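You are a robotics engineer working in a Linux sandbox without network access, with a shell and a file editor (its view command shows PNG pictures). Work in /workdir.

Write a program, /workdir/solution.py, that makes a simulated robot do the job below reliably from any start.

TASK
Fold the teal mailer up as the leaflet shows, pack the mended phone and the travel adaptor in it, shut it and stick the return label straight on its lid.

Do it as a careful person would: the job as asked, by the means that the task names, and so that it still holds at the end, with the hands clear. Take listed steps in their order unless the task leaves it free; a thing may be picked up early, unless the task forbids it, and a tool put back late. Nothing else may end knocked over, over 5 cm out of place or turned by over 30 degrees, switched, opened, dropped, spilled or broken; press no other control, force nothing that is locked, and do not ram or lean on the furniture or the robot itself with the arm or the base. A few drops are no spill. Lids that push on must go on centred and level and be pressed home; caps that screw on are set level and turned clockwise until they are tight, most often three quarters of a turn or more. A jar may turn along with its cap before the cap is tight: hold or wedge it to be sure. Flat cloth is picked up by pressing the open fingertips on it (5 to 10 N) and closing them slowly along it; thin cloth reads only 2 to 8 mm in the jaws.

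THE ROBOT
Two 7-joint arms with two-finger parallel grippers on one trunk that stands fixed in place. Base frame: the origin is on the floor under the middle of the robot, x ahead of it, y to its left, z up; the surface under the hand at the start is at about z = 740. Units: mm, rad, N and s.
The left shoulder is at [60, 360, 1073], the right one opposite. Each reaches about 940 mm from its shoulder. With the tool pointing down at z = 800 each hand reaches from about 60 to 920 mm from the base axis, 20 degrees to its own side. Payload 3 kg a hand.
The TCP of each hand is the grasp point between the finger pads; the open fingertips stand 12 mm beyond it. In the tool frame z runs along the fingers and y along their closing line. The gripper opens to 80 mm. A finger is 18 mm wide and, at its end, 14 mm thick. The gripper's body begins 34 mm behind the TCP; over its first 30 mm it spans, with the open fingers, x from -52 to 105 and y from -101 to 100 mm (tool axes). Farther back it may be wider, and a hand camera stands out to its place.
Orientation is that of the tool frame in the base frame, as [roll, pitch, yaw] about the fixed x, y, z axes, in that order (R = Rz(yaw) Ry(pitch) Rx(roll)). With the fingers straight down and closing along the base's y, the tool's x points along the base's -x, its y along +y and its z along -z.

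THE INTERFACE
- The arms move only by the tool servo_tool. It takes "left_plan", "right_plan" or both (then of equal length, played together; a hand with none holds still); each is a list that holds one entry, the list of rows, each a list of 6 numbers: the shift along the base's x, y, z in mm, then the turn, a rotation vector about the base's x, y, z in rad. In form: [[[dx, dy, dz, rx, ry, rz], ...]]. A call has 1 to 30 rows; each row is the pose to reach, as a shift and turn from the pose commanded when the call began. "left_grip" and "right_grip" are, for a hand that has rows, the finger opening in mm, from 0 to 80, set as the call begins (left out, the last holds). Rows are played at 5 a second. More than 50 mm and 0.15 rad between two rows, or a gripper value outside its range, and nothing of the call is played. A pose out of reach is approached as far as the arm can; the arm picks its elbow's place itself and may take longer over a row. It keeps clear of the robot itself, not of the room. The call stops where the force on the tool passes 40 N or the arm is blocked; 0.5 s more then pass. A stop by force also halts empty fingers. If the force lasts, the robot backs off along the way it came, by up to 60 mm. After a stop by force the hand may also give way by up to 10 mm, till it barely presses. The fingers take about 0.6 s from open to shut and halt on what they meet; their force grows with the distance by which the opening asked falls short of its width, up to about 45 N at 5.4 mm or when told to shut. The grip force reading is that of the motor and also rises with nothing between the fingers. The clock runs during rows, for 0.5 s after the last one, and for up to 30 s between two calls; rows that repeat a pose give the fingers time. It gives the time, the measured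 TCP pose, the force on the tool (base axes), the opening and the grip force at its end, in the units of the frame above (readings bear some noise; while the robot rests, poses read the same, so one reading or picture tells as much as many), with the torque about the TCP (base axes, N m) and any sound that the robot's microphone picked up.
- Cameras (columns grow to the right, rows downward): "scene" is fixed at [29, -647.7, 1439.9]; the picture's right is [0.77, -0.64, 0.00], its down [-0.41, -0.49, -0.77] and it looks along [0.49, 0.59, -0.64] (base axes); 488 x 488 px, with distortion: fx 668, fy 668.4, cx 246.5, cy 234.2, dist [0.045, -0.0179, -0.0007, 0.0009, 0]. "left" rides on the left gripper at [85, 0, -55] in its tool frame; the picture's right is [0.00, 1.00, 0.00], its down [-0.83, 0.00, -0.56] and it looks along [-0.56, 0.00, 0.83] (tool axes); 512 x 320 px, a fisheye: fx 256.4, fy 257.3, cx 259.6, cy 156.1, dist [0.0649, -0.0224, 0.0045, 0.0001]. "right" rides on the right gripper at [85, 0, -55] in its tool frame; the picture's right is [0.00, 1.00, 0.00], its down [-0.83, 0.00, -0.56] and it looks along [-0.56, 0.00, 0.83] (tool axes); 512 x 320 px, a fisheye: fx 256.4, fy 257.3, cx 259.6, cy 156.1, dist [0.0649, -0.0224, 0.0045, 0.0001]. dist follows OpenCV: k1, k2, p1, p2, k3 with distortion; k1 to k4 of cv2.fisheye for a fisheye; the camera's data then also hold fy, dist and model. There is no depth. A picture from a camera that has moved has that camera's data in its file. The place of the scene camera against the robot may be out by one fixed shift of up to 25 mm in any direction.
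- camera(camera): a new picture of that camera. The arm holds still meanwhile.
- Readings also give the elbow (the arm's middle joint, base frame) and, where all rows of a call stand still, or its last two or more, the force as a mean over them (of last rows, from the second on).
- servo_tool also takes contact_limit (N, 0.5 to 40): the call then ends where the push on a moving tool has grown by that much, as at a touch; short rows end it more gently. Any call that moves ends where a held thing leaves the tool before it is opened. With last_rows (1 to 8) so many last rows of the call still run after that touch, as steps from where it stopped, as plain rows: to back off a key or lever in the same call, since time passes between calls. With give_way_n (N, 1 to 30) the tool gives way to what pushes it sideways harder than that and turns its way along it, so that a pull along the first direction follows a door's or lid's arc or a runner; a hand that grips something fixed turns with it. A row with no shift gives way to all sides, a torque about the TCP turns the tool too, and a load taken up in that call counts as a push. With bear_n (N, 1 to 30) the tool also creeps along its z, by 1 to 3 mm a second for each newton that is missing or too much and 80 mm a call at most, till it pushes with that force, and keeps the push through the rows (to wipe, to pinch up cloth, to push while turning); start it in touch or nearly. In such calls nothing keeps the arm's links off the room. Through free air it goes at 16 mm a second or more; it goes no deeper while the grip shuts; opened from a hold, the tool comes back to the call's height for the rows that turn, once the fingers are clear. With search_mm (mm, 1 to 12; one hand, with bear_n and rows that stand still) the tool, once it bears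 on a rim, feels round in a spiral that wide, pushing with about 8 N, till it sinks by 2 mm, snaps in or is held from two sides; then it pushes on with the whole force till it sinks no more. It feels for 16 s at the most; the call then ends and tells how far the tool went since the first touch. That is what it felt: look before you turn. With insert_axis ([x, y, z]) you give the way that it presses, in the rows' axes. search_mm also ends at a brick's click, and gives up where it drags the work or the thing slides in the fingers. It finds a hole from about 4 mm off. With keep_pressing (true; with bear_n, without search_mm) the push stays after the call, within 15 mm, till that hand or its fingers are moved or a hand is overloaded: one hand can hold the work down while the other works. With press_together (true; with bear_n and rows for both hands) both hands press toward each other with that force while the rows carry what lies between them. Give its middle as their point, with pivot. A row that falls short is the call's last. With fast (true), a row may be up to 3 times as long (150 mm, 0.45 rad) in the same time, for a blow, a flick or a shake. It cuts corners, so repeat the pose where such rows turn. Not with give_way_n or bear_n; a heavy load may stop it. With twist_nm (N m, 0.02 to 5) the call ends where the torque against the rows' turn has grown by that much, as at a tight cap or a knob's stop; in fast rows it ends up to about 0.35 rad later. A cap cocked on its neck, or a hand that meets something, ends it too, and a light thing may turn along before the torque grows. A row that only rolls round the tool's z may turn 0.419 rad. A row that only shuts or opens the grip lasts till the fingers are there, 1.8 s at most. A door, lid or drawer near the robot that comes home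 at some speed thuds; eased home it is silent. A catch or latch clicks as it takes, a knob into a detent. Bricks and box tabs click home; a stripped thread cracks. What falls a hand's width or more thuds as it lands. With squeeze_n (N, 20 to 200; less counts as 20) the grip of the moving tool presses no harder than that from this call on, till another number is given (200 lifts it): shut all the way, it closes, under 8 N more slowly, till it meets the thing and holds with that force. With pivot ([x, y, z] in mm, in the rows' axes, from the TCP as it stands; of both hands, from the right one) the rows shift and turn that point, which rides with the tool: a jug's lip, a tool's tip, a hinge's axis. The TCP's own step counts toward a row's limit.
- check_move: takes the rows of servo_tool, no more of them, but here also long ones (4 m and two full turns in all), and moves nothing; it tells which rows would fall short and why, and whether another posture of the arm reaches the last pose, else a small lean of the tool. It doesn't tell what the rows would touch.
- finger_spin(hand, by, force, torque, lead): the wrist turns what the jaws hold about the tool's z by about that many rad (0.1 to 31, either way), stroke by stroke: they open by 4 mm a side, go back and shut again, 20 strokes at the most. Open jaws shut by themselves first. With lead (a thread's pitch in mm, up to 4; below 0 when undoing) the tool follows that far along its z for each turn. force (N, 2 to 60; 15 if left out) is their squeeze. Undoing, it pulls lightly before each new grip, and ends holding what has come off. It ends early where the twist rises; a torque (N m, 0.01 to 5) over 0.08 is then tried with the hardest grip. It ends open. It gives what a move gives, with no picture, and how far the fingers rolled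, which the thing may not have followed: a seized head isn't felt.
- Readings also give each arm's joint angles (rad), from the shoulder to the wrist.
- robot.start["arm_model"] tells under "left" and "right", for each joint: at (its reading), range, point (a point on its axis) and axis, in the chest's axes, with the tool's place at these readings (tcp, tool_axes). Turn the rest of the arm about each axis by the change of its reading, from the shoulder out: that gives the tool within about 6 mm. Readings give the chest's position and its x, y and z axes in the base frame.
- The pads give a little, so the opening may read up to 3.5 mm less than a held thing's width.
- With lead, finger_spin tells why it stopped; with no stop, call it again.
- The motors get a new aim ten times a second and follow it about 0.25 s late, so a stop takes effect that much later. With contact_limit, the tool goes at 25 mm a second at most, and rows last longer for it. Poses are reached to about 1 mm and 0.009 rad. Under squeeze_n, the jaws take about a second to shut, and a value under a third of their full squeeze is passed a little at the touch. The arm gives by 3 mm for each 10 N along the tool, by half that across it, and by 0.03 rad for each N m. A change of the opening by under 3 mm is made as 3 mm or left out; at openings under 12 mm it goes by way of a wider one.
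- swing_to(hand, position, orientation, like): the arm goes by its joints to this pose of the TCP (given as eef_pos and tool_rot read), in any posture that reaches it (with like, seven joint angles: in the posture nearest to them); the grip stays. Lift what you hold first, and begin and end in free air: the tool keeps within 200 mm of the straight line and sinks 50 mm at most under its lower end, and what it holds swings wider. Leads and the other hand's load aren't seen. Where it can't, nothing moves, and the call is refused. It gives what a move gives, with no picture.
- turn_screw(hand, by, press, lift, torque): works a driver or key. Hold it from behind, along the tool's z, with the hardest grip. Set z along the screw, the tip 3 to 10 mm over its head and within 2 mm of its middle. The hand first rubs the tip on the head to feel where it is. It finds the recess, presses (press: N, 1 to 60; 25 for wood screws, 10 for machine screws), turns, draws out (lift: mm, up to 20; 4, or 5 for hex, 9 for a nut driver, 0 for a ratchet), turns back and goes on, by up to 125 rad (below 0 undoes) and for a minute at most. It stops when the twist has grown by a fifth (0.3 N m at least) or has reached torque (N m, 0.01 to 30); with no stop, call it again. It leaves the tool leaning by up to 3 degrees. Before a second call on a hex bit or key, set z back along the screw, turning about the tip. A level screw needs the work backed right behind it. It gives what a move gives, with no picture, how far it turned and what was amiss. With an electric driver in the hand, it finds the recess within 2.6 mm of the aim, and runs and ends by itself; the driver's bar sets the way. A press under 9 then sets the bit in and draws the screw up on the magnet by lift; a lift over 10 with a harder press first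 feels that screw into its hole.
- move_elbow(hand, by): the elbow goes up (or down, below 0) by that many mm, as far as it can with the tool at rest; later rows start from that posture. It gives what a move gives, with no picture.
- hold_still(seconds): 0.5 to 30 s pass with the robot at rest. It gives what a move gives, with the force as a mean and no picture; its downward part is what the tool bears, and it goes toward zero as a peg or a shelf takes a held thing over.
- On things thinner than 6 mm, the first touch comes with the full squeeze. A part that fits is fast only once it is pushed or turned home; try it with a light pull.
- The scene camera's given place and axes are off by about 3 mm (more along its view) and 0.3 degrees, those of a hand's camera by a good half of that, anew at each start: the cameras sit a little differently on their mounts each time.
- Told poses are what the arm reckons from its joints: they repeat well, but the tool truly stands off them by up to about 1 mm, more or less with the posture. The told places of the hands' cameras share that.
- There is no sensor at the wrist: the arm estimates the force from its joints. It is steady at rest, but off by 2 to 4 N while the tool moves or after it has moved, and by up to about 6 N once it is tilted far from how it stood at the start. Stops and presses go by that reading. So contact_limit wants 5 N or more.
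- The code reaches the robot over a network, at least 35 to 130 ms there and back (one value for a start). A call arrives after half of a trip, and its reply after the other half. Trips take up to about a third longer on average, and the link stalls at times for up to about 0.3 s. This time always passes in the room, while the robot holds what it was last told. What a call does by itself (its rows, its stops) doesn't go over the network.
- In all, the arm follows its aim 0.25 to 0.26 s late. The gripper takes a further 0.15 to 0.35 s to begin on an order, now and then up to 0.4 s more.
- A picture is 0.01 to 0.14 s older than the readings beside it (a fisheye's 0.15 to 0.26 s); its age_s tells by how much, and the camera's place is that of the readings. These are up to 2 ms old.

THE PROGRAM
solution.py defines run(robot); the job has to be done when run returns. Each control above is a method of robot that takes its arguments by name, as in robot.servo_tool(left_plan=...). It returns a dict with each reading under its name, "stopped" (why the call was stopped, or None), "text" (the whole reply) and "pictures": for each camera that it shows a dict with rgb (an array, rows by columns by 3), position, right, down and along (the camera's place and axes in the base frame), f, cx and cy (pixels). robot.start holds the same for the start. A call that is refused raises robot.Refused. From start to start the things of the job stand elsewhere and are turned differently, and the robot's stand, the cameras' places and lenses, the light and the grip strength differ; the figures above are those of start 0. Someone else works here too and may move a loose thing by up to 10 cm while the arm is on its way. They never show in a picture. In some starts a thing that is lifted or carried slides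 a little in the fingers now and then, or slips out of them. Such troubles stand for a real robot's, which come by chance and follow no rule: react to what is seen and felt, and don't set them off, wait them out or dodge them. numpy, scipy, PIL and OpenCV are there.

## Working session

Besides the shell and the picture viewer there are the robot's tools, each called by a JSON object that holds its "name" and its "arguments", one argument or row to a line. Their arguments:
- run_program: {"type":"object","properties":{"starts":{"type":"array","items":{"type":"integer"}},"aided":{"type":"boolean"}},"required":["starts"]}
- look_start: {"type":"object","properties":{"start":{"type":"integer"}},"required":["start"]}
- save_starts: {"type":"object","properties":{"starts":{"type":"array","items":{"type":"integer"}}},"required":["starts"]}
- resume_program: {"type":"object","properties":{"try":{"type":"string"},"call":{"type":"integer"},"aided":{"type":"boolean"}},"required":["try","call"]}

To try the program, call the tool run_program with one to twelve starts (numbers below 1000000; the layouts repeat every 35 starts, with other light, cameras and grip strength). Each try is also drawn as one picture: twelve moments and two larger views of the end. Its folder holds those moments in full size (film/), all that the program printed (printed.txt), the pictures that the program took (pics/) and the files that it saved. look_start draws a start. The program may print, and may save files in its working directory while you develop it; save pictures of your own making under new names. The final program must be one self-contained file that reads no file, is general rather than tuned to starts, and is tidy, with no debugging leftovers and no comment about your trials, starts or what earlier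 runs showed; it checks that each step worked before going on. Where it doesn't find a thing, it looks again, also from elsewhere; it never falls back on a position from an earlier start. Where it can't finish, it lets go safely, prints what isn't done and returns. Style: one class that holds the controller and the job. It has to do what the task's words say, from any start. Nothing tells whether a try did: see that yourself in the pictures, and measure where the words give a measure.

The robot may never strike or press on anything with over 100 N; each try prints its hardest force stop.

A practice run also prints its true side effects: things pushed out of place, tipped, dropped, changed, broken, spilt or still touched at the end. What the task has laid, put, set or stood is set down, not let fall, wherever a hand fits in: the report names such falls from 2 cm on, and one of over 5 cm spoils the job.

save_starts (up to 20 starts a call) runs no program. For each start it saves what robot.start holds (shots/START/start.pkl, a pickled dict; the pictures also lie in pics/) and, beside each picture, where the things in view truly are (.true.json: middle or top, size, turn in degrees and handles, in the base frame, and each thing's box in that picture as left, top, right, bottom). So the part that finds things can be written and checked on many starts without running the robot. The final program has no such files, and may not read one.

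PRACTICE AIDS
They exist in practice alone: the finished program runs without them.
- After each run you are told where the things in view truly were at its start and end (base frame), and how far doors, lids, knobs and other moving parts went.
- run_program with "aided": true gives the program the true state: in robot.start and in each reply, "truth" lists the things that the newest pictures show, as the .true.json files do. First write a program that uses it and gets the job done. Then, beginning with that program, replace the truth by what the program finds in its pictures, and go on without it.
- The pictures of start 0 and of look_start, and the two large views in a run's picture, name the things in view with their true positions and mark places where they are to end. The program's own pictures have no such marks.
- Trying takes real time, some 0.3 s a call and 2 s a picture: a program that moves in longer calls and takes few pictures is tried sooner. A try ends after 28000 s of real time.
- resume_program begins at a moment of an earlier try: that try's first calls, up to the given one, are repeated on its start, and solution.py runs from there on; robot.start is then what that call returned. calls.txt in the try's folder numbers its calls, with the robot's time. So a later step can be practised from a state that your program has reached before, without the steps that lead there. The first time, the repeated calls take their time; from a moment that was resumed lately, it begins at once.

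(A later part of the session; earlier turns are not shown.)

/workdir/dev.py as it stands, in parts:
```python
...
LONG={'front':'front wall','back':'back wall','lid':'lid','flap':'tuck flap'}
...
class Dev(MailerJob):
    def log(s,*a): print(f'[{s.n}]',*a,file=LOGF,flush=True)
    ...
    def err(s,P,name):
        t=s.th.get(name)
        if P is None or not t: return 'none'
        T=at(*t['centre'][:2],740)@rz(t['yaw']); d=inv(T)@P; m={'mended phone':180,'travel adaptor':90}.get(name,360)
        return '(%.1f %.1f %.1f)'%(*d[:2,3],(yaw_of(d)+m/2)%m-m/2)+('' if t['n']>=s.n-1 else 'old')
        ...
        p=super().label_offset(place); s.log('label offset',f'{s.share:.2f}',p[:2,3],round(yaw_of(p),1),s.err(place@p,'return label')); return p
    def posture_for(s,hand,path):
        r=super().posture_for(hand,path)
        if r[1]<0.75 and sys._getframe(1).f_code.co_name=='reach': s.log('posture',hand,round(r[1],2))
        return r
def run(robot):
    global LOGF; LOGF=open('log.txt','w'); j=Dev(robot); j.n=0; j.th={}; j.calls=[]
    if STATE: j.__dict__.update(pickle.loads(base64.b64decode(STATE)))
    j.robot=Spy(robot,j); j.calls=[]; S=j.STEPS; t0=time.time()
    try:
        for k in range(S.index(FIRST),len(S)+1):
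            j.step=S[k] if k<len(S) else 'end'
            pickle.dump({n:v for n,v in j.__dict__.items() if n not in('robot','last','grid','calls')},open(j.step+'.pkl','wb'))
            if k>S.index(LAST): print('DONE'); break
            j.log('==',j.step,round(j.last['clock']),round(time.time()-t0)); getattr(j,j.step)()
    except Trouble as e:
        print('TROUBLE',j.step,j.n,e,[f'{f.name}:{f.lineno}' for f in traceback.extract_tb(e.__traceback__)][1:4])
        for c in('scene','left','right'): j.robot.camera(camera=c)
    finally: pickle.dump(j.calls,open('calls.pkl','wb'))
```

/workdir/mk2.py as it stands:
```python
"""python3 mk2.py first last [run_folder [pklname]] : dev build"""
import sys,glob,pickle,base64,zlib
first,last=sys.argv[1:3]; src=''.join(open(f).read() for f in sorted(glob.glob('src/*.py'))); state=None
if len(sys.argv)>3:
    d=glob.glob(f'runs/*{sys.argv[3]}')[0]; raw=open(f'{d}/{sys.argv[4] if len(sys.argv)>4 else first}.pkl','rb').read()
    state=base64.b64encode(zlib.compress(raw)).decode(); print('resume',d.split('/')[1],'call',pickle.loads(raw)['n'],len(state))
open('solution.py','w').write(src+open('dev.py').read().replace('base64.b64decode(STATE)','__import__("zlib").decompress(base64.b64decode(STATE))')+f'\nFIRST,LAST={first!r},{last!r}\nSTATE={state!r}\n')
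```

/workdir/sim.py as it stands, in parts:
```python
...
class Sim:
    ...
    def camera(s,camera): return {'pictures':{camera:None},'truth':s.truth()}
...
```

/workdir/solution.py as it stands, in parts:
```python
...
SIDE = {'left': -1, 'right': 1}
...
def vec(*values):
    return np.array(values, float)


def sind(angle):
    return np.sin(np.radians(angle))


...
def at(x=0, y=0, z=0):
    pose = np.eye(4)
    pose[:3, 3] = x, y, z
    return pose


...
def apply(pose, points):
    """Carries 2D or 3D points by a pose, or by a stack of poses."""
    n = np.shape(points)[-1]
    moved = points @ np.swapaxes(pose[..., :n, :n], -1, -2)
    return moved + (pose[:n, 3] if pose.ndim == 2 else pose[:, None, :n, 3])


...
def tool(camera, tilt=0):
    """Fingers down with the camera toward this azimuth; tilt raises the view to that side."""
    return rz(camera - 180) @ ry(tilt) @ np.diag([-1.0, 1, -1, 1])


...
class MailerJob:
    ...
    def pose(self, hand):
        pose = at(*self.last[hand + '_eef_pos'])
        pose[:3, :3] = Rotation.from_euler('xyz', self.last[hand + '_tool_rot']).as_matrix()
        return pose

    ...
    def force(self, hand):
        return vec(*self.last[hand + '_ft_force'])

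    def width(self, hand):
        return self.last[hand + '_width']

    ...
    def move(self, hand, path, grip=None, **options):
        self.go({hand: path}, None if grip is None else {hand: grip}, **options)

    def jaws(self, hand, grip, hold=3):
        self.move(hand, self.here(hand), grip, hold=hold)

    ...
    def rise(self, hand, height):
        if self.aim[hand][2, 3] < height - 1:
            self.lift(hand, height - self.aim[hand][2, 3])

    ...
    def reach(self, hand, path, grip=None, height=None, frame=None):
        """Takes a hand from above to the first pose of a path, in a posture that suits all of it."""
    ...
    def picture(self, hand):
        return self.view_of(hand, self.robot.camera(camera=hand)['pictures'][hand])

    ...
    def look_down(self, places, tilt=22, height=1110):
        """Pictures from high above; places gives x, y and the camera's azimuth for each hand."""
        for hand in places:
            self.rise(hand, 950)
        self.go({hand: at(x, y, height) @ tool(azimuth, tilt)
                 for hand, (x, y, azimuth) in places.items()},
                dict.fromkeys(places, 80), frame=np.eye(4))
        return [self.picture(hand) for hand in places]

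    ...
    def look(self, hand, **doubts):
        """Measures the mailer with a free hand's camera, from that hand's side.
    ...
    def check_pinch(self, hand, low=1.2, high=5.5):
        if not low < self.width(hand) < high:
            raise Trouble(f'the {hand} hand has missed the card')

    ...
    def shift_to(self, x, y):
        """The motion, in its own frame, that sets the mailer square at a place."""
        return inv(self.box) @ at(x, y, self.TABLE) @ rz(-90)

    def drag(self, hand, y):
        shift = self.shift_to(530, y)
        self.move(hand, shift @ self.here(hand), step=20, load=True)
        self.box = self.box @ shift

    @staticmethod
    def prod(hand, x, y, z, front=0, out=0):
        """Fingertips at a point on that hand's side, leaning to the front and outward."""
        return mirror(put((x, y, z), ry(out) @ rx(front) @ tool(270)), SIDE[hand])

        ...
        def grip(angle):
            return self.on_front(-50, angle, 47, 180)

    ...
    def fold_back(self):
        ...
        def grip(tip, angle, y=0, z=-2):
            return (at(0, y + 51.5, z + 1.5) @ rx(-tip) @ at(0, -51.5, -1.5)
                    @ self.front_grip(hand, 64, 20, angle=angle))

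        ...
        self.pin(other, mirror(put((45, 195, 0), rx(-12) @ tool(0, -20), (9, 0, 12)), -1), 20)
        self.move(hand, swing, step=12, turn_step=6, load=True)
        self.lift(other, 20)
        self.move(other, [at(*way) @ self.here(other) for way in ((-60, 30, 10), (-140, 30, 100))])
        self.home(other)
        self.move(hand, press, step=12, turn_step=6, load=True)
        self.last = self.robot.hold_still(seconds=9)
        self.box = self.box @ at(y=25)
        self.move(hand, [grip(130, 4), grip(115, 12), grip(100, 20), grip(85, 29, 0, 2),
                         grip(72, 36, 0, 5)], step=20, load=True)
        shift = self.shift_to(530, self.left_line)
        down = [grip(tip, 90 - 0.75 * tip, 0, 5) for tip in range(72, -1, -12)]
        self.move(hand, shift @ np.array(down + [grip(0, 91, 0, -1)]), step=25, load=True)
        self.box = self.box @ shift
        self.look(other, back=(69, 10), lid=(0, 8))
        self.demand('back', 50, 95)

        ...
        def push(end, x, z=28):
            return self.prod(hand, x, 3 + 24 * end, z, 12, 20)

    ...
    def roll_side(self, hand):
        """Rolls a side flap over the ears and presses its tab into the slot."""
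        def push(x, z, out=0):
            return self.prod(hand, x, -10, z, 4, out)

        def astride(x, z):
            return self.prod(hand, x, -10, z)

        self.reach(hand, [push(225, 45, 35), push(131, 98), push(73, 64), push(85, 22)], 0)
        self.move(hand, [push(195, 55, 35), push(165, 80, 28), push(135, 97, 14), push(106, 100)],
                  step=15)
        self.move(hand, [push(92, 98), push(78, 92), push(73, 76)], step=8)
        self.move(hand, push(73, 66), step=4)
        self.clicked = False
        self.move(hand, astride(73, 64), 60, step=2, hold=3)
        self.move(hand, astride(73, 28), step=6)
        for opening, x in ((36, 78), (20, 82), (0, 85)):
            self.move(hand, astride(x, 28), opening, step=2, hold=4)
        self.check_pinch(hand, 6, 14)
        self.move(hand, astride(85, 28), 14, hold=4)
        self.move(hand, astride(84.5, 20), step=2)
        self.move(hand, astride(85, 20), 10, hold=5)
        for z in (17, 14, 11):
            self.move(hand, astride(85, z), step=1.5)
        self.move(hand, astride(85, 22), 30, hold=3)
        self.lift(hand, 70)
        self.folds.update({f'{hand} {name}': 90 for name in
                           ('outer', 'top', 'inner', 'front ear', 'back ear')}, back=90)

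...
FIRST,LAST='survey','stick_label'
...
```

```bash
cd /workdir && python3 - <<'E'
s=open('dev.py').read()
s=s.replace("    def posture_for(s,hand,path):",'''    def A(s,tag,cam='scene'):
        s.robot.camera(camera=cam); o=[]
        for n,l in LONG.items():
            t=s.th.get('teal mailer '+l)
            if t and t['n']==s.n and abs(t['now'])>3: o.append(''.join(w[0] for w in n.split()).replace('f','F' if n=='front' else 'K' if n=='flap' else 'f')+'=%.0f'%t['now'])
        s.log(tag,*o,s.err(s.box,'teal mailer'),*[f"{h[0]}{apply(inv(s.box),apply(s.pose(h),vec(0,0,12)))} F{norm(s.force(h)):.0f} w{s.width(h):.0f}" for h in SIDE])
    def posture_for(s,hand,path):''')
open('dev.py','w').write(s)
E
cat > exp.py <<'E'

def experiment(s):
    s.A('over','left'); s.A('over','right'); s.move('right',s.prod('right',73,-10,66,4),step=4); s.A(66,'left'); s.A(66,'right')
Dev.experiment=experiment; Dev.STEPS=['experiment']; FIRST=LAST='experiment'
E
sed -i 's/j.robot=Spy(robot,j); j.calls=\[\];/j.robot=Spy(robot,j); j.calls=[]; j.last=robot.start; j.aim={h:j.pose(h) for h in SIDE} if FIRST=="experiment" else j.aim;/' dev.py
python3 mk2.py roll_right roll_right 102_start2 && cat exp.py >> solution.py && python3 -c "import solution"
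```

```text
resume 102_start2 call 227 292856
```

{"name": "resume_program", "arguments": {
  "try": "102_start2",
  "call": 231,
  "aided": true
}}

```text
start 2: the program ran to its end; ended at 424 s after 5 calls; force stops 0; side effects: ret box front is still touched; ret box left front ear is still touched; ret box left back ear is still touched; ret box right inner is still touched; picture: runs/103_start2/film.png
truly, at the start (base frame, mm): teal mailer middle [641.0, 75.0, 741.0], turned 173.0 degrees; mended phone middle [602.0, 456.0, 748.0], turned 102.0 degrees; teal mailer inside top [641.0, 71.0, 743.0], turned 173.0 degrees; travel adaptor middle [751.0, 308.0, 751.0], turned -15.0 degrees; return label middle [608.0, -263.0, 815.0], turned -122.0 degrees; teal mailer tuck flap middle [612.0, -166.0, 741.0], turned to -0.0 degrees (shut 90.0, open 0.0); label feeder middle [651.0, -290.0, 777.0], turned -122.0 degrees; teal mailer lid middle [622.0, -89.0, 741.0], turned to -0.0 degrees (shut 90.0, open 0.0); teal mailer right lid wing middle [522.0, -76.0, 741.0], turned to 0.0 degrees (shut 90.0, open 0.0); teal mailer left lid wing middle [721.0, -100.0, 741.0], turned to 0.0 degrees (shut 90.0, open 0.0); teal mailer back wall middle [631.0, -8.0, 741.0], turned to -0.0 degrees (shut 90.0, open 0.0); teal mailer right back ear middle [525.0, 7.0, 741.0], turned to 0.0 degrees (shut 90.0, open 0.0); teal mailer left back ear middle [738.0, -19.0, 741.0], turned to 0.0 degrees (shut 90.0, open 0.0); teal mailer right front ear middle [544.0, 169.0, 741.0], turned to -0.0 degrees (shut 90.0, open 0.0); teal mailer right outer wall middle [522.0, 89.0, 741.0], turned to -0.0 degrees (shut 90.0, open 0.0); teal mailer front wall middle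 [651.0, 157.0, 741.0], turned to 0.0 degrees (shut 90.0, open 0.0)
truly, at the end (base frame, mm): teal mailer middle [531.0, 195.0, 741.0], turned -90.0 degrees; mended phone middle [701.0, 486.0, 748.0], turned 0.0 degrees; teal mailer inside top [535.0, 195.0, 743.0], turned -90.0 degrees; travel adaptor middle [808.0, 526.0, 751.0], turned 0.0 degrees; return label middle [608.0, -263.0, 815.0], turned -122.0 degrees; teal mailer left front ear middle [502.0, 282.0, 772.0], turned to 84.0 degrees (shut 90.0, open 0.0); teal mailer right inner wall middle [531.0, 136.0, 809.0], turned to 78.4 degrees (shut 90.0, open 0.0); teal mailer right wall top middle [531.0, 105.0, 808.0], turned to 17.8 degrees (shut 90.0, open 0.0); teal mailer right outer wall middle [531.0, 105.0, 773.0], turned to 87.5 degrees (shut 90.0, open 0.0); teal mailer right front ear middle [502.0, 110.0, 772.0], turned to 89.3 degrees (shut 90.0, open 0.0); teal mailer left back ear middle [559.0, 284.0, 771.0], turned to 80.4 degrees (shut 90.0, open 0.0); teal mailer right back ear middle [558.0, 110.0, 771.0], turned to 89.4 degrees (shut 90.0, open 0.0); teal mailer left outer wall middle [531.0, 315.0, 742.0], turned to 0.0 degrees (shut 90.0, open 0.0); teal mailer right lid wing middle [585.0, 95.0, 854.0], turned to -4.2 degrees (shut 90.0, open 0.0); teal mailer front wall middle [479.0, 195.0, 773.0], turned to 90.0 degrees (shut 90.0, open 0.0); teal mailer lid middle [583.0, 195.0, 854.0], turned to -5.7 degrees (shut 90.0, open 0.0)
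truly, parts that move: teal mailer tuck flap turns from 90 (shut) to 0 (open) degrees: -0 at the start, -0 to 0.1 on the way, 0.1 at the end; teal mailer lid turns from 90 (shut) to 0 (open) degrees: -0 at the start, -7.7 to 4.7 on the way, -5.7 at the end; teal mailer right lid wing turns from 90 (shut) to 0 (open) degrees: 0 at the start, -16.1 to 0.2 on the way, -4.2 at the end; teal mailer left lid wing turns from 90 (shut) to 0 (open) degrees: 0 at the start, -16.9 to 2.9 on the way, -4.3 at the end; teal mailer back wall turns from 90 (shut) to 0 (open) degrees: -0 at the start, -0.1 to 137.7 on the way, 92.7 at the end; teal mailer right back ear turns from 90 (shut) to 0 (open) degrees: 0 at the start, -1.2 to 141.1 on the way, 89.4 at the end; teal mailer left back ear turns from 90 (shut) to 0 (open) degrees: 0 at the start, 0 to 142.5 on the way, 80.4 at the end; teal mailer right front ear turns from 90 (shut) to 0 (open) degrees: -0 at the start, -0.2 to 136.4 on the way, 89.3 at the end
DONE
```

```bash
cd /workdir && cat > ed.py <<'E'
"""helpers for editing src"""
import glob
def rep(a,b,n=1):
    hits=[(p,open(p).read()) for p in glob.glob('src/*.py')+['dev.py']]; hits=[(p,s) for p,s in hits if a in s]
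    assert sum(s.count(a) for p,s in hits)==n,(a[:60],[(p,s.count(a)) for p,s in hits])
    for p,s in hits: open(p,'w').write(s.replace(a,b))
def cut(a,b,new):
    """replace from a up to (not including) b"""
    hits=[(p,open(p).read()) for p in glob.glob('src/*.py')+['dev.py']]; hits=[(p,s) for p,s in hits if a in s]
    assert len(hits)==1 and hits[0][1].count(a)==1,(a,len(hits)); p,s=hits[0]; i=s.index(a); j=len(s) if b is None else s.index(b,i+1); open(p,'w').write(s[:i]+new+s[j:])
E
python3 - <<'E'
from ed import *
cut('''        for hand in places:
            self.rise(hand, 950)''','''        return [self.picture(hand) for hand in places]''','''        poses = {}
        for hand, (x, y, azimuth) in places.items():
            shoulder = vec(60, -360 * SIDE[hand])
            out = vec(x, y) - shoulder
            poses[hand] = at(*shoulder + out * min(1, 670 / norm(out)), height) @ tool(azimuth, tilt)
            self.rise(hand, 950)
        self.go(poses, dict.fromkeys(places, 80), frame=np.eye(4))
''')
cut('''        self.move(hand, [grip(130, 4), grip(115, 12)''','''        self.box = self.box @ shift
        self.look(other, back''','''        down = [grip(tip, 90 - 0.75 * tip, 0, 8) for tip in range(72, -1, -12)]
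        self.move(hand, [grip(130, 4), grip(115, 12), grip(100, 20), grip(85, 29, 0, 3)] + down[:4],
                  step=20, load=True)
        shift = self.shift_to(530, self.left_line)
        self.move(hand, shift @ np.array(down[4:] + [grip(0, 91, 0, -1)]), step=25, load=True)
''')
cut('''        def push(x, z, out=0):
            return self.prod(hand, x, -10, z, 4, out)''','''        self.check_pinch(hand, 6, 14)
        self.move(hand, astride(85, 28), 14''','''        def push(x, z, out):
            return self.prod(hand, x, -10, z, 4, out)

        def curl(x, z, out):
            return push(x, z, out) @ at(y=-27 * SIDE[hand])

        def astride(x, z):
            return self.prod(hand, x, -10, z)

        over = [curl(*way) for way in ((71, 93, 25), (63, 79, 25), (57, 68, 23), (52, 56, 15),
                                       (50, 42, 7))] + [astride(76, 28)]
        self.reach(hand, [push(225, 45, 35), push(135, 97, 22)] + over, 0)
        self.move(hand, [push(195, 55, 35), push(165, 80, 28), push(135, 95, 22), push(112, 95, 22)],
                  step=15)
        self.jaws(hand, 40)
        self.move(hand, over, step=6, turn_step=4)
        self.clicked = False
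        for opening, x in ((20, 82), (0, 85)):
            self.move(hand, astride(x, 28), opening, step=2, hold=4)
''')
E
cat > exp.py <<'E'

_go=Dev.go
def go(s,paths,*a,**k):
    _go(s,paths,*a,**k)
    f=sys._getframe(2)
    if f.f_code.co_name in WATCH or f.f_back.f_code.co_name in WATCH: s.A('clk' if s.clicked else '',CAM)
Dev.go=go
WATCH,CAM=('roll_side',),'left'
E
python3 mk2.py roll_right roll_right 102_start2 && cat exp.py >> solution.py && python3 -c "import solution"
```

```text
resume 102_start2 call 227 292856
```

{"name": "resume_program", "arguments": {
  "try": "102_start2",
  "call": 227,
  "aided": true
}}

```text
start 2: the program ran to its end; ended at 461 s after 45 calls; force stops 0; side effects: none; picture: runs/104_start2/film.png
truly, at the start (base frame, mm): teal mailer middle [641.0, 75.0, 741.0], turned 173.0 degrees; mended phone middle [602.0, 456.0, 748.0], turned 102.0 degrees; teal mailer inside top [641.0, 71.0, 743.0], turned 173.0 degrees; travel adaptor middle [751.0, 308.0, 751.0], turned -15.0 degrees; return label middle [608.0, -263.0, 815.0], turned -122.0 degrees; teal mailer tuck flap middle [612.0, -166.0, 741.0], turned to -0.0 degrees (shut 90.0, open 0.0); label feeder middle [651.0, -290.0, 777.0], turned -122.0 degrees; teal mailer lid middle [622.0, -89.0, 741.0], turned to -0.0 degrees (shut 90.0, open 0.0); teal mailer right lid wing middle [522.0, -76.0, 741.0], turned to 0.0 degrees (shut 90.0, open 0.0); teal mailer left lid wing middle [721.0, -100.0, 741.0], turned to 0.0 degrees (shut 90.0, open 0.0); teal mailer back wall middle [631.0, -8.0, 741.0], turned to -0.0 degrees (shut 90.0, open 0.0); teal mailer right back ear middle [525.0, 7.0, 741.0], turned to 0.0 degrees (shut 90.0, open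 0.0); teal mailer left back ear middle [738.0, -19.0, 741.0], turned to 0.0 degrees (shut 90.0, open 0.0); teal mailer right front ear middle [544.0, 169.0, 741.0], turned to -0.0 degrees (shut 90.0, open 0.0); teal mailer right outer wall middle [522.0, 89.0, 741.0], turned to -0.0 degrees (shut 90.0, open 0.0); teal mailer front wall middle [651.0, 157.0, 741.0], turned to 0.0 degrees (shut 90.0, open 0.0)
truly, at the end (base frame, mm): teal mailer middle [511.0, 247.0, 741.0], turned -99.0 degrees; mended phone middle [701.0, 486.0, 748.0], turned 0.0 degrees; teal mailer inside top [515.0, 247.0, 743.0], turned -99.0 degrees; travel adaptor middle [808.0, 526.0, 751.0], turned 0.0 degrees; return label middle [608.0, -263.0, 815.0], turned -122.0 degrees; teal mailer left lid wing middle [611.0, 333.0, 849.0], turned to -4.3 degrees (shut 90.0, open 0.0); teal mailer right lid wing middle [580.0, 135.0, 849.0], turned to -4.3 degrees (shut 90.0, open 0.0); teal mailer tuck flap middle [616.0, 231.0, 924.0], turned to 0.1 degrees (shut 90.0, open 0.0); teal mailer lid middle [594.0, 235.0, 850.0], turned to -0.4 degrees (shut 90.0, open 0.0); teal mailer left back ear middle [563.0, 330.0, 777.0], turned to 79.2 degrees (shut 90.0, open 0.0); teal mailer left front ear middle [464.0, 348.0, 777.0], turned to 71.5 degrees (shut 90.0, open 0.0); teal mailer right inner wall middle [494.0, 138.0, 805.0], turned to 73.7 degrees (shut 90.0, open 0.0); teal mailer left wall top middle [535.0, 400.0, 742.0], turned to -0.0 degrees (shut 90.0, open 0.0); teal mailer left outer wall middle [529.0, 366.0, 742.0], turned to 0.0 degrees (shut 90.0, open 0.0); teal mailer left inner wall middle [540.0, 434.0, 742.0], turned to -0.0 degrees (shut 90.0, open 0.0); teal mailer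 right wall top middle [490.0, 112.0, 786.0], turned to 35.2 degrees (shut 90.0, open 0.0)
truly, parts that move: teal mailer tuck flap turns from 90 (shut) to 0 (open) degrees: -0 at the start, -0 to 0.1 on the way, 0.1 at the end; teal mailer lid turns from 90 (shut) to 0 (open) degrees: -0 at the start, -1.3 to 4.7 on the way, -0.4 at the end; teal mailer right lid wing turns from 90 (shut) to 0 (open) degrees: 0 at the start, -16.1 to 0.2 on the way, -4.3 at the end; teal mailer left lid wing turns from 90 (shut) to 0 (open) degrees: 0 at the start, -16.9 to 2.9 on the way, -4.3 at the end; teal mailer back wall turns from 90 (shut) to 0 (open) degrees: -0 at the start, -0.1 to 137.7 on the way, 73.5 at the end; teal mailer right back ear turns from 90 (shut) to 0 (open) degrees: 0 at the start, -1.2 to 141.1 on the way, 80.8 at the end; teal mailer left back ear turns from 90 (shut) to 0 (open) degrees: 0 at the start, 0 to 142.5 on the way, 79.2 at the end; teal mailer right front ear turns from 90 (shut) to 0 (open) degrees: -0 at the start, -0.2 to 136.4 on the way, 77.9 at the end
TROUBLE roll_right 269 the mailer does not look as it should ['roll_right:1222', 'look:986']
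```

```bash
cd /workdir && cat runs/104*/log.txt | sed 's/ l[fb]e=[0-9]*//g; s/ [lr]w=[-0-9]*//g; s/ l\[[^]]*\]//; s/  */ /g' | cut -c1-200
```

```text
[227] == roll_right 412 0
[230] F=90 b=93 ro=43 (2.8 -1.0 -0.1) F21 w48 r[225.2 -9.3 44.9] F2 w0
[232] F=90 rfe=89 rbe=89 ro=80 rt=4 ri=4 (2.8 -1.0 -0.1) F21 w48 r[112.5 -9.3 95. ] F2 w0
[234] F=90 rfe=89 rbe=89 ro=87 rt=7 ri=7 (2.8 -1.0 -0.1) F21 w48 r[112.9 -9.6 95. ] F2 w40
[236] F=90 b=92 rfe=90 rbe=90 ro=90 rt=28 ri=122 (2.8 -1.0 -0.1) F20 w48 r[76.5 -9. 28.3] F3 w40
[238] F=90 rfe=90 rbe=90 ro=90 rt=30 ri=133 (2.8 -1.0 -0.1) F20 w48 r[ 79.6 -10.2 27.9] F9 w22
[240] F=90 rfe=90 rbe=90 ro=90 rt=49 ri=127 (0.8 -1.0 -0.1) F19 w48 r[ 83.9 -10.7 27.8] F5 w11
[242] F=90 rfe=90 rbe=90 ro=90 rt=49 ri=125 (0.8 -1.0 -0.1) F20 w48 r[84.4 -9.5 27.8] F4 w15
[244] F=90 rfe=90 rbe=90 ro=90 rt=50 ri=124 (0.8 -1.0 -0.1) F19 w48 r[84. -9.6 23.4] F9 w14
[245] # ['stopped in row 6 (right hand): the held thing left the tool; the commanded pose is now the measured one']
[247] F=90 rfe=90 rbe=90 ro=90 rt=57 ri=121 (0.8 -1.0 -0.1) F19 w48 r[84.3 -9.7 22.9] F8 w10
[249] F=90 rfe=90 rbe=90 ro=90 rt=57 ri=120 (0.8 -1.0 -0.1) F19 w48 r[84.2 -9.4 22.6] F12 w10
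[251] F=90 rfe=90 rbe=90 ro=90 rt=60 ri=117 (0.8 -1.0 -0.1) F19 w48 r[84.1 -9.4 22.4] F18 w11
[253] F=90 rfe=90 rbe=90 ro=90 rt=70 ri=108 (0.8 -1.0 -0.1) F19 w48 r[84.2 -9.6 21.7] F25 w12
[255] F=90 rfe=89 rbe=90 ro=90 rt=65 ri=103 (0.8 -1.0 -0.1) F21 w48 r[ 85.7 -10.1 22.1] F4 w30
[257] F=90 rfe=86 rbe=88 ro=51 rt=35 ri=74 (0.8 -1.0 -0.1) F19 w48 r[ 85.4 -10.2 91.9] F1 w30
[266] measure False 0.00 (51.1 27.3 8.9) -> (51.1 27.3 8.9) left front ear=83/72 right back ear=90/81 right outer=90/41 right top=90/35 right inner=90/74
[269] measure False 0.12 (51.1 27.3 8.9) -> (51.1 27.3 8.9) left front ear=83/72 right back ear=90/81 right top=90/35 right inner=90/74
```

```bash
cd /workdir && cat > exp.py <<'E'

def experiment(s):
    h='right'; N=lambda x,z: s.prod(h,x,-10,z); s.clicked=False
    def M(z,w=None,hold=2,x=85):
        s.move(h,N(x,z),w,step=1.5,hold=hold); s.A(f"{z} w{w} g{s.last['right_grasp_force']:.0f} "+'CLICK'*s.clicked,'left')
    for z in (17,14,11,9): M(z)
    M(9,hold=20); M(17); M(17,10,5)
    for z in (14,11,9): M(z)
    M(9,hold=20); M(9,13,5); M(8); M(22,30)
Dev.experiment=experiment; Dev.STEPS=['experiment']; FIRST=LAST='experiment'
E
python3 mk2.py roll_right roll_right 102_start2 && cat exp.py >> solution.py && python3 -c "import solution"; sed -n '236,246p' runs/104_start2/calls.txt
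cat > lg.sh <<'E'
cat runs/$1*/log.txt | sed 's/ [lr][fb]e=[0-9]*//g; s/ [lr]w=[-0-9]*//g; s/  */ /g; s/; the commanded pose is now the measured one//; s/(the readings are from after the stop)//' | cut -c1-170
E
```

```text
resume 102_start2 call 227 292856
236 426.3 s camera
237 428.2 s servo_tool
238 428.3 s camera
239 430.2 s servo_tool
240 430.3 s camera
241 431.9 s servo_tool
242 431.9 s camera
243 433.4 s servo_tool
244 433.5 s camera
245 437.1 s servo_tool
246 438.9 s servo_tool
```

{"name": "resume_program", "arguments": {
  "try": "104_start2",
  "call": 244,
  "aided": true
}}

```text
start 2: the program ran to its end; ended at 465 s after 28 calls; force stops 0; side effects: ret box front is still touched; ret box left front ear is still touched; ret box left back ear is still touched; ret box right roll is still touched; picture: runs/105_start2/film.png
truly, at the start (base frame, mm): teal mailer middle [641.0, 75.0, 741.0], turned 173.0 degrees; mended phone middle [602.0, 456.0, 748.0], turned 102.0 degrees; teal mailer inside top [641.0, 71.0, 743.0], turned 173.0 degrees; travel adaptor middle [751.0, 308.0, 751.0], turned -15.0 degrees; return label middle [608.0, -263.0, 815.0], turned -122.0 degrees; teal mailer tuck flap middle [612.0, -166.0, 741.0], turned to -0.0 degrees (shut 90.0, open 0.0); label feeder middle [651.0, -290.0, 777.0], turned -122.0 degrees; teal mailer lid middle [622.0, -89.0, 741.0], turned to -0.0 degrees (shut 90.0, open 0.0); teal mailer right lid wing middle [522.0, -76.0, 741.0], turned to 0.0 degrees (shut 90.0, open 0.0); teal mailer left lid wing middle [721.0, -100.0, 741.0], turned to 0.0 degrees (shut 90.0, open 0.0); teal mailer back wall middle [631.0, -8.0, 741.0], turned to -0.0 degrees (shut 90.0,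 open 0.0); teal mailer right back ear middle [525.0, 7.0, 741.0], turned to 0.0 degrees (shut 90.0, open 0.0); teal mailer left back ear middle [738.0, -19.0, 741.0], turned to 0.0 degrees (shut 90.0, open 0.0); teal mailer right front ear middle [544.0, 169.0, 741.0], turned to -0.0 degrees (shut 90.0, open 0.0); teal mailer right outer wall middle [522.0, 89.0, 741.0], turned to -0.0 degrees (shut 90.0, open 0.0); teal mailer front wall middle [651.0, 157.0, 741.0], turned to 0.0 degrees (shut 90.0, open 0.0)
truly, at the end (base frame, mm): teal mailer middle [531.0, 193.0, 741.0], turned -90.0 degrees; mended phone middle [701.0, 486.0, 748.0], turned 0.0 degrees; teal mailer inside top [535.0, 193.0, 743.0], turned -90.0 degrees; travel adaptor middle [808.0, 526.0, 751.0], turned 0.0 degrees; return label middle [608.0, -263.0, 815.0], turned -122.0 degrees; teal mailer right outer wall middle [532.0, 105.0, 773.0], turned to 89.7 degrees (shut 90.0, open 0.0); teal mailer right inner wall middle [532.0, 113.0, 776.0], turned to 107.1 degrees (shut 90.0, open 0.0); teal mailer right front ear middle [503.0, 108.0, 772.0], turned to 89.5 degrees (shut 90.0, open 0.0); teal mailer left front ear middle [502.0, 281.0, 772.0], turned to 83.1 degrees (shut 90.0, open 0.0); teal mailer right wall top middle [532.0, 108.0, 806.0], turned to 69.8 degrees (shut 90.0, open 0.0); teal mailer left back ear middle [559.0, 282.0, 771.0], turned to 80.1 degrees (shut 90.0, open 0.0); teal mailer left outer wall middle [531.0, 313.0, 742.0], turned to 0.8 degrees (shut 90.0, open 0.0); teal mailer left wall top middle [530.0, 348.0, 742.0], turned to 0.0 degrees (shut 90.0, open 0.0); teal mailer front wall middle [480.0, 193.0, 773.0], turned to 89.8 degrees (shut 90.0, open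 0.0); teal mailer left lid wing middle [582.0, 294.0, 854.0], turned to -4.3 degrees (shut 90.0, open 0.0); teal mailer right lid wing middle [583.0, 94.0, 854.0], turned to -4.3 degrees (shut 90.0, open 0.0)
truly, parts that move: teal mailer tuck flap turns from 90 (shut) to 0 (open) degrees: -0 at the start, -0 to 0.1 on the way, 0.1 at the end; teal mailer lid turns from 90 (shut) to 0 (open) degrees: -0 at the start, -1.3 to -0 on the way, -1.3 at the end; teal mailer right lid wing turns from 90 (shut) to 0 (open) degrees: 0 at the start, -7 to 0 on the way, -4.3 at the end; teal mailer left lid wing turns from 90 (shut) to 0 (open) degrees: 0 at the start, -4.3 to 0 on the way, -4.3 at the end; teal mailer back wall turns from 90 (shut) to 0 (open) degrees: -0 at the start, -0 to 92.7 on the way, 91.6 at the end; teal mailer right back ear turns from 90 (shut) to 0 (open) degrees: 0 at the start, 0 to 90.3 on the way, 89.5 at the end; teal mailer left back ear turns from 90 (shut) to 0 (open) degrees: 0 at the start, 0 to 80.9 on the way, 80.1 at the end; teal mailer right front ear turns from 90 (shut) to 0 (open) degrees: -0 at the start, -0 to 90.3 on the way, 89.5 at the end
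DONE
```

```bash
cd /workdir && sh lg.sh 105 | sed 's/ l\[[^]]*\]//; s/ F=90//'
```

```text
[227] == experiment 434 0
[229] 17 wNone g0 ro=90 rt=57 ri=118 (0.8 -1.0 -0.1) F19 w48 r[84. -9.6 22.6] F18 w14
[231] 14 wNone g0 ro=90 rt=70 ri=104 (0.8 -1.0 -0.1) F20 w48 r[83.4 -9.2 21.4] F22 w14
[233] 11 wNone g0 ro=90 rt=71 ri=104 (0.8 -1.0 -0.1) F19 w48 r[83.4 -9.2 21.4] F30 w14
[235] 9 wNone g0 ro=90 rt=71 ri=103 (0.8 -1.0 -0.1) F21 w48 r[83.3 -9.1 21.4] F35 w14
[237] 9 wNone g0 ro=90 rt=71 ri=103 (0.8 -1.0 -0.1) F21 w48 r[83.2 -9. 21.3] F35 w14
[239] 17 wNone g2 ro=90 rt=71 ri=103 (0.8 -1.0 -0.1) F19 w48 r[83.5 -9.1 21.4] F15 w15
[241] 17 w10 g10 ro=90 rt=70 ri=105 (0.8 -1.0 -0.1) F19 w48 r[83.6 -9. 21.5] F15 w13
[243] 14 wNone g11 ro=90 rt=70 ri=105 (0.8 -1.0 -0.1) F19 w48 r[83.6 -8.9 21.5] F22 w13
[245] 11 wNone g10 ro=90 rt=70 ri=105 (0.8 -1.0 -0.1) F22 w48 r[83.6 -8.9 21.4] F29 w13
[247] 9 wNone g11 ro=90 rt=70 ri=105 (0.8 -1.0 -0.1) F21 w48 r[83.6 -8.9 21.4] F33 w13
[249] 9 wNone g10 ro=90 rt=70 ri=105 (0.8 -1.0 -0.1) F19 w48 r[83.6 -8.8 21.4] F33 w13
[251] 9 w13 g0 ro=90 rt=67 ri=110 (0.8 -1.0 -0.1) F20 w48 r[85. -8.9 22. ] F2 w14
[253] 8 wNone g0 ro=90 rt=70 ri=107 (0.8 -1.0 -0.1) F21 w48 r[84.3 -8.7 21.6] F37 w13
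[255] 22 w30 g0 ro=90 rt=70 ri=107 (0.8 -1.0 -0.1) F20 w48 r[85.1 -9.1 21.9] F6 w30
```

```bash
cd /workdir && python3 - <<'E'
s=open('exp.py').read()
a=s.index("    for z in (17,14,11,9)"); b=s.index("Dev.experiment")
s=s[:a]+'''    M(17); M(14); M(14,0,4); M(12); M(10); M(12,14,4); M(10); M(9); M(22,30)
'''+s[b:]
open('exp.py','w').write(s)
E
python3 mk2.py roll_right roll_right 102_start2 && cat exp.py >> solution.py
```

```text
resume 102_start2 call 227 292856
```

{"name": "resume_program", "arguments": {
  "try": "104_start2",
  "call": 244,
  "aided": true
}}

```text
start 2: the program ran to its end; ended at 449 s after 18 calls; force stops 0; side effects: ret box front is still touched; ret box left front ear is still touched; ret box left back ear is still touched; ret box right inner is still touched; ret box right roll is still touched; picture: runs/106_start2/film.png
truly, at the start (base frame, mm): teal mailer middle [641.0, 75.0, 741.0], turned 173.0 degrees; mended phone middle [602.0, 456.0, 748.0], turned 102.0 degrees; teal mailer inside top [641.0, 71.0, 743.0], turned 173.0 degrees; travel adaptor middle [751.0, 308.0, 751.0], turned -15.0 degrees; return label middle [608.0, -263.0, 815.0], turned -122.0 degrees; teal mailer tuck flap middle [612.0, -166.0, 741.0], turned to -0.0 degrees (shut 90.0, open 0.0); label feeder middle [651.0, -290.0, 777.0], turned -122.0 degrees; teal mailer lid middle [622.0, -89.0, 741.0], turned to -0.0 degrees (shut 90.0, open 0.0); teal mailer right lid wing middle [522.0, -76.0, 741.0], turned to 0.0 degrees (shut 90.0, open 0.0); teal mailer left lid wing middle [721.0, -100.0, 741.0], turned to 0.0 degrees (shut 90.0, open 0.0); teal mailer back wall middle [631.0, -8.0, 741.0], turned to -0.0 degrees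 (shut 90.0, open 0.0); teal mailer right back ear middle [525.0, 7.0, 741.0], turned to 0.0 degrees (shut 90.0, open 0.0); teal mailer left back ear middle [738.0, -19.0, 741.0], turned to 0.0 degrees (shut 90.0, open 0.0); teal mailer right front ear middle [544.0, 169.0, 741.0], turned to -0.0 degrees (shut 90.0, open 0.0); teal mailer right outer wall middle [522.0, 89.0, 741.0], turned to -0.0 degrees (shut 90.0, open 0.0); teal mailer front wall middle [651.0, 157.0, 741.0], turned to 0.0 degrees (shut 90.0, open 0.0)
truly, at the end (base frame, mm): teal mailer middle [531.0, 193.0, 741.0], turned -90.0 degrees; mended phone middle [701.0, 486.0, 748.0], turned 0.0 degrees; teal mailer inside top [535.0, 193.0, 743.0], turned -90.0 degrees; travel adaptor middle [808.0, 526.0, 751.0], turned 0.0 degrees; return label middle [608.0, -263.0, 815.0], turned -122.0 degrees; teal mailer right outer wall middle [531.0, 104.0, 773.0], turned to 89.6 degrees (shut 90.0, open 0.0); teal mailer right inner wall middle [531.0, 114.0, 776.0], turned to 105.0 degrees (shut 90.0, open 0.0); teal mailer right front ear middle [502.0, 108.0, 772.0], turned to 89.5 degrees (shut 90.0, open 0.0); teal mailer left front ear middle [502.0, 280.0, 772.0], turned to 83.2 degrees (shut 90.0, open 0.0); teal mailer right wall top middle [531.0, 108.0, 806.0], turned to 69.6 degrees (shut 90.0, open 0.0); teal mailer left back ear middle [559.0, 282.0, 771.0], turned to 80.0 degrees (shut 90.0, open 0.0); teal mailer left outer wall middle [530.0, 313.0, 742.0], turned to 0.8 degrees (shut 90.0, open 0.0); teal mailer left wall top middle [530.0, 348.0, 742.0], turned to 0.0 degrees (shut 90.0, open 0.0); teal mailer front wall middle [479.0, 193.0, 773.0], turned to 90.0 degrees (shut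 90.0, open 0.0); teal mailer left lid wing middle [582.0, 293.0, 854.0], turned to -4.3 degrees (shut 90.0, open 0.0); teal mailer right lid wing middle [583.0, 93.0, 854.0], turned to -4.3 degrees (shut 90.0, open 0.0)
truly, parts that move: teal mailer tuck flap turns from 90 (shut) to 0 (open) degrees: -0 at the start, -0 to -0 on the way, -0 at the end; teal mailer lid turns from 90 (shut) to 0 (open) degrees: -0 at the start, -0 to -0 on the way, -0 at the end; teal mailer right lid wing turns from 90 (shut) to 0 (open) degrees: 0 at the start, -4.3 to 0 on the way, -4.3 at the end; teal mailer left lid wing turns from 90 (shut) to 0 (open) degrees: 0 at the start, -4.3 to 0 on the way, -4.3 at the end; teal mailer back wall turns from 90 (shut) to 0 (open) degrees: -0 at the start, -0 to -0 on the way, -0 at the end; teal mailer right back ear turns from 90 (shut) to 0 (open) degrees: 0 at the start, 0 to 0 on the way, 0 at the end; teal mailer left back ear turns from 90 (shut) to 0 (open) degrees: 0 at the start, 0 to 80.1 on the way, 80 at the end; teal mailer right front ear turns from 90 (shut) to 0 (open) degrees: -0 at the start, -0 to 90.2 on the way, 89.5 at the end
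DONE
```

```bash
cd /workdir && sh lg.sh 106 | sed 's/ l\[[^]]*\]//; s/ F=90//'
```

```text
[227] == experiment 434 0
[229] 17 wNone g0 ro=90 rt=54 ri=120 (0.8 -1.0 -0.1) F19 w48 r[84.1 -9.5 22.9] F17 w14
[231] 14 wNone g0 ro=90 rt=71 ri=104 (0.8 -1.0 -0.1) F20 w48 r[83.5 -9.4 21.4] F21 w14
[233] 14 w0 g23 ro=90 rt=71 ri=105 (0.8 -1.0 -0.1) F19 w48 r[83.7 -9.3 21.4] F23 w13
[235] 12 wNone g23 ro=90 rt=70 ri=105 (0.8 -1.0 -0.1) F19 w48 r[83.8 -9.3 21.4] F25 w12
[237] 10 wNone g22 ro=90 rt=70 ri=106 (0.8 -1.0 -0.1) F19 w48 r[83.9 -9.3 21.4] F31 w12
[239] 12 w14 g0 ro=90 rt=71 ri=105 (0.8 -1.0 -0.1) F19 w48 r[83.5 -9.2 21.4] F27 w14
[241] 10 wNone g0 ro=90 rt=71 ri=105 (0.8 -1.0 -0.1) F19 w48 r[83.3 -9.3 21.4] F31 w14
[243] 9 wNone g0 ro=90 rt=71 ri=105 (0.8 -1.0 -0.1) F21 w48 r[83.2 -9.2 21.3] F34 w14
[245] 22 w30 g0 ro=90 rt=70 ri=105 (0.8 -1.0 -0.1) F20 w48 r[84.7 -9.9 21.8] F5 w30
```

```bash
cd /workdir && python3 - <<'E'
s=open('exp.py').read()
a=s.index("    M(17); M(14); M(14,0,4)"); b=s.index("Dev.experiment")
s=s[:a]+'''    M(20,7,5); M(17); M(14); M(12); M(10); M(8.5); M(10,14,4); M(8.5); M(22,30)
'''+s[b:]
open('exp.py','w').write(s)
E
python3 mk2.py roll_right roll_right 102_start2 && cat exp.py >> solution.py
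```

```text
resume 102_start2 call 227 292856
```

{"name": "resume_program", "arguments": {
  "try": "104_start2",
  "call": 244,
  "aided": true
}}

```text
start 2: the program ran to its end; ended at 448 s after 18 calls; force stops 0; side effects: ret box front is still touched; ret box left front ear is still touched; ret box left back ear is still touched; ret box right roll is still touched; picture: runs/107_start2/film.png
truly, at the start (base frame, mm): teal mailer middle [641.0, 75.0, 741.0], turned 173.0 degrees; mended phone middle [602.0, 456.0, 748.0], turned 102.0 degrees; teal mailer inside top [641.0, 71.0, 743.0], turned 173.0 degrees; travel adaptor middle [751.0, 308.0, 751.0], turned -15.0 degrees; return label middle [608.0, -263.0, 815.0], turned -122.0 degrees; teal mailer tuck flap middle [612.0, -166.0, 741.0], turned to -0.0 degrees (shut 90.0, open 0.0); label feeder middle [651.0, -290.0, 777.0], turned -122.0 degrees; teal mailer lid middle [622.0, -89.0, 741.0], turned to -0.0 degrees (shut 90.0, open 0.0); teal mailer right lid wing middle [522.0, -76.0, 741.0], turned to 0.0 degrees (shut 90.0, open 0.0); teal mailer left lid wing middle [721.0, -100.0, 741.0], turned to 0.0 degrees (shut 90.0, open 0.0); teal mailer back wall middle [631.0, -8.0, 741.0], turned to -0.0 degrees (shut 90.0, open 0.0); teal mailer right back ear middle [525.0, 7.0, 741.0], turned to 0.0 degrees (shut 90.0, open 0.0); teal mailer left back ear middle [738.0, -19.0, 741.0], turned to 0.0 degrees (shut 90.0, open 0.0); teal mailer right front ear middle [544.0, 169.0, 741.0], turned to -0.0 degrees (shut 90.0, open 0.0); teal mailer right outer wall middle [522.0, 89.0, 741.0], turned to -0.0 degrees (shut 90.0, open 0.0); teal mailer front wall middle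 [651.0, 157.0, 741.0], turned to 0.0 degrees (shut 90.0, open 0.0)
truly, at the end (base frame, mm): teal mailer middle [531.0, 193.0, 741.0], turned -90.0 degrees; mended phone middle [701.0, 486.0, 748.0], turned 0.0 degrees; teal mailer inside top [535.0, 193.0, 743.0], turned -90.0 degrees; travel adaptor middle [808.0, 526.0, 751.0], turned 0.0 degrees; return label middle [608.0, -263.0, 815.0], turned -122.0 degrees; teal mailer right outer wall middle [531.0, 105.0, 773.0], turned to 89.7 degrees (shut 90.0, open 0.0); teal mailer right inner wall middle [531.0, 113.0, 776.0], turned to 107.0 degrees (shut 90.0, open 0.0); teal mailer right front ear middle [502.0, 108.0, 772.0], turned to 89.5 degrees (shut 90.0, open 0.0); teal mailer left front ear middle [502.0, 281.0, 772.0], turned to 83.1 degrees (shut 90.0, open 0.0); teal mailer right wall top middle [531.0, 108.0, 806.0], turned to 69.4 degrees (shut 90.0, open 0.0); teal mailer left back ear middle [559.0, 282.0, 771.0], turned to 80.0 degrees (shut 90.0, open 0.0); teal mailer left outer wall middle [530.0, 313.0, 742.0], turned to 0.8 degrees (shut 90.0, open 0.0); teal mailer left wall top middle [530.0, 348.0, 742.0], turned to 0.0 degrees (shut 90.0, open 0.0); teal mailer front wall middle [479.0, 193.0, 773.0], turned to 90.0 degrees (shut 90.0, open 0.0); teal mailer left lid wing middle [582.0, 293.0, 854.0], turned to -4.3 degrees (shut 90.0, open 0.0); teal mailer right lid wing middle [583.0, 93.0, 854.0], turned to -4.3 degrees (shut 90.0, open 0.0)
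truly, parts that move: teal mailer tuck flap turns from 90 (shut) to 0 (open) degrees: -0 at the start, -0 to -0 on the way, -0 at the end; teal mailer lid turns from 90 (shut) to 0 (open) degrees: -0 at the start, -0 to -0 on the way, -0 at the end; teal mailer right lid wing turns from 90 (shut) to 0 (open) degrees: 0 at the start, -4.3 to 0 on the way, -4.3 at the end; teal mailer left lid wing turns from 90 (shut) to 0 (open) degrees: 0 at the start, -4.3 to 0 on the way, -4.3 at the end; teal mailer back wall turns from 90 (shut) to 0 (open) degrees: -0 at the start, -0 to -0 on the way, -0 at the end; teal mailer right back ear turns from 90 (shut) to 0 (open) degrees: 0 at the start, 0 to 90 on the way, 89.5 at the end; teal mailer left back ear turns from 90 (shut) to 0 (open) degrees: 0 at the start, 0 to 80.1 on the way, 80 at the end; teal mailer right front ear turns from 90 (shut) to 0 (open) degrees: -0 at the start, -0 to 90.2 on the way, 89.5 at the end
DONE
```

```bash
cd /workdir && sh lg.sh 107 | sed 's/ l\[[^]]*\]//; s/ F=90//'
```

```text
[227] == experiment 434 0
[229] 20 w7 g12 ro=90 rt=56 ri=122 (0.8 -1.0 -0.1) F19 w48 r[84.7 -9.7 22.9] F15 w10
[231] 17 wNone g12 ro=90 rt=58 ri=121 (0.8 -1.0 -0.1) F20 w48 r[84.9 -9.7 22.7] F18 w9
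[233] 14 wNone g11 ro=90 rt=59 ri=120 (0.8 -1.0 -0.1) F19 w48 r[84.9 -9.5 22.6] F26 w9
[235] 12 wNone g11 ro=90 rt=60 ri=119 (0.8 -1.0 -0.1) F19 w48 r[85.1 -9.4 22.4] F30 w9
[237] 10 wNone g11 ro=90 rt=62 ri=118 (0.8 -1.0 -0.1) F22 w48 r[85. -9.3 22.3] F35 w9
[239] 8.5 wNone g11 ro=90 rt=67 ri=113 (0.8 -1.0 -0.1) F19 w48 r[85.2 -9.1 21.9] F37 w9
[241] 10 w14 g0 ro=90 rt=70 ri=109 (0.8 -1.0 -0.1) F19 w48 r[84.3 -9. 21.4] F32 w14
[243] 8.5 wNone g0 ro=90 rt=70 ri=108 (0.8 -1.0 -0.1) F19 w48 r[84.3 -9. 21.4] F33 w14
[245] 22 w30 g0 ro=90 rt=69 ri=107 (0.8 -1.0 -0.1) F20 w48 r[85. -9.4 21.9] F5 w30
```

```bash
cd /workdir && python3 - <<'E'
s=open('exp.py').read()
a=s.index("    M(20,7,5)"); b=s.index("Dev.experiment")
s=s[:a]+'''    N=lambda x,z: s.prod(h,84.5+45*sind(x),-10,z,0,-x)
    M(19,x=0); M(19,x=3); M(19,x=6); M(17,x=6); M(15,x=6); M(13,x=6); M(11,x=6); M(9,x=6); M(9,x=0); M(22,30,x=0)
'''+s[b:]
open('exp.py','w').write(s)
E
python3 mk2.py roll_right roll_right 102_start2 && cat exp.py >> solution.py
```

```text
resume 102_start2 call 227 292856
```

{"name": "resume_program", "arguments": {
  "try": "104_start2",
  "call": 244,
  "aided": true
}}

```text
start 2: the program ran to its end; ended at 450 s after 20 calls; force stops 0; side effects: ret box front is still touched; ret box left front ear is still touched; ret box left back ear is still touched; ret box right roll is still touched; picture: runs/108_start2/film.png
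truly, at the start (base frame, mm): teal mailer middle [641.0, 75.0, 741.0], turned 173.0 degrees; mended phone middle [602.0, 456.0, 748.0], turned 102.0 degrees; teal mailer inside top [641.0, 71.0, 743.0], turned 173.0 degrees; travel adaptor middle [751.0, 308.0, 751.0], turned -15.0 degrees; return label middle [608.0, -263.0, 815.0], turned -122.0 degrees; teal mailer tuck flap middle [612.0, -166.0, 741.0], turned to -0.0 degrees (shut 90.0, open 0.0); label feeder middle [651.0, -290.0, 777.0], turned -122.0 degrees; teal mailer lid middle [622.0, -89.0, 741.0], turned to -0.0 degrees (shut 90.0, open 0.0); teal mailer right lid wing middle [522.0, -76.0, 741.0], turned to 0.0 degrees (shut 90.0, open 0.0); teal mailer left lid wing middle [721.0, -100.0, 741.0], turned to 0.0 degrees (shut 90.0, open 0.0); teal mailer back wall middle [631.0, -8.0, 741.0], turned to -0.0 degrees (shut 90.0, open 0.0); teal mailer right back ear middle [525.0, 7.0, 741.0], turned to 0.0 degrees (shut 90.0, open 0.0); teal mailer left back ear middle [738.0, -19.0, 741.0], turned to 0.0 degrees (shut 90.0, open 0.0); teal mailer right front ear middle [544.0, 169.0, 741.0], turned to -0.0 degrees (shut 90.0, open 0.0); teal mailer right outer wall middle [522.0, 89.0, 741.0], turned to -0.0 degrees (shut 90.0, open 0.0); teal mailer front wall middle [651.0, 157.0, 741.0], turned to 0.0 degrees (shut 90.0, open 0.0)
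truly, at the end (base frame, mm): teal mailer middle [531.0, 193.0, 741.0], turned -90.0 degrees; mended phone middle [701.0, 486.0, 748.0], turned 0.0 degrees; teal mailer inside top [535.0, 193.0, 743.0], turned -90.0 degrees; travel adaptor middle [808.0, 526.0, 751.0], turned 0.0 degrees; return label middle [608.0, -263.0, 815.0], turned -122.0 degrees; teal mailer right inner wall middle [531.0, 112.0, 776.0], turned to 108.9 degrees (shut 90.0, open 0.0); teal mailer right outer wall middle [531.0, 105.0, 773.0], turned to 89.8 degrees (shut 90.0, open 0.0); teal mailer right front ear middle [502.0, 108.0, 772.0], turned to 89.5 degrees (shut 90.0, open 0.0); teal mailer left front ear middle [502.0, 280.0, 772.0], turned to 83.1 degrees (shut 90.0, open 0.0); teal mailer right wall top middle [531.0, 108.0, 806.0], turned to 70.1 degrees (shut 90.0, open 0.0); teal mailer right back ear middle [559.0, 108.0, 771.0], turned to 89.5 degrees (shut 90.0, open 0.0); teal mailer left back ear middle [559.0, 282.0, 771.0], turned to 80.0 degrees (shut 90.0, open 0.0); teal mailer left outer wall middle [530.0, 313.0, 742.0], turned to 0.8 degrees (shut 90.0, open 0.0); teal mailer left wall top middle [530.0, 348.0, 742.0], turned to 0.0 degrees (shut 90.0, open 0.0); teal mailer front wall middle [479.0, 193.0, 773.0], turned to 90.0 degrees (shut 90.0, open 0.0); teal mailer left lid wing middle [582.0, 293.0, 854.0], turned to -4.3 degrees (shut 90.0, open 0.0)
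truly, parts that move: teal mailer tuck flap turns from 90 (shut) to 0 (open) degrees: -0 at the start, -0 to -0 on the way, -0 at the end; teal mailer lid turns from 90 (shut) to 0 (open) degrees: -0 at the start, -0 to -0 on the way, -0 at the end; teal mailer right lid wing turns from 90 (shut) to 0 (open) degrees: 0 at the start, -4.3 to 0 on the way, -4.3 at the end; teal mailer left lid wing turns from 90 (shut) to 0 (open) degrees: 0 at the start, -4.3 to 0 on the way, -4.3 at the end; teal mailer back wall turns from 90 (shut) to 0 (open) degrees: -0 at the start, -0 to -0 on the way, -0 at the end; teal mailer right back ear turns from 90 (shut) to 0 (open) degrees: 0 at the start, 0 to 90 on the way, 89.5 at the end; teal mailer left back ear turns from 90 (shut) to 0 (open) degrees: 0 at the start, 0 to 80.1 on the way, 80 at the end; teal mailer right front ear turns from 90 (shut) to 0 (open) degrees: -0 at the start, -0 to 90.2 on the way, 89.5 at the end
DONE
```

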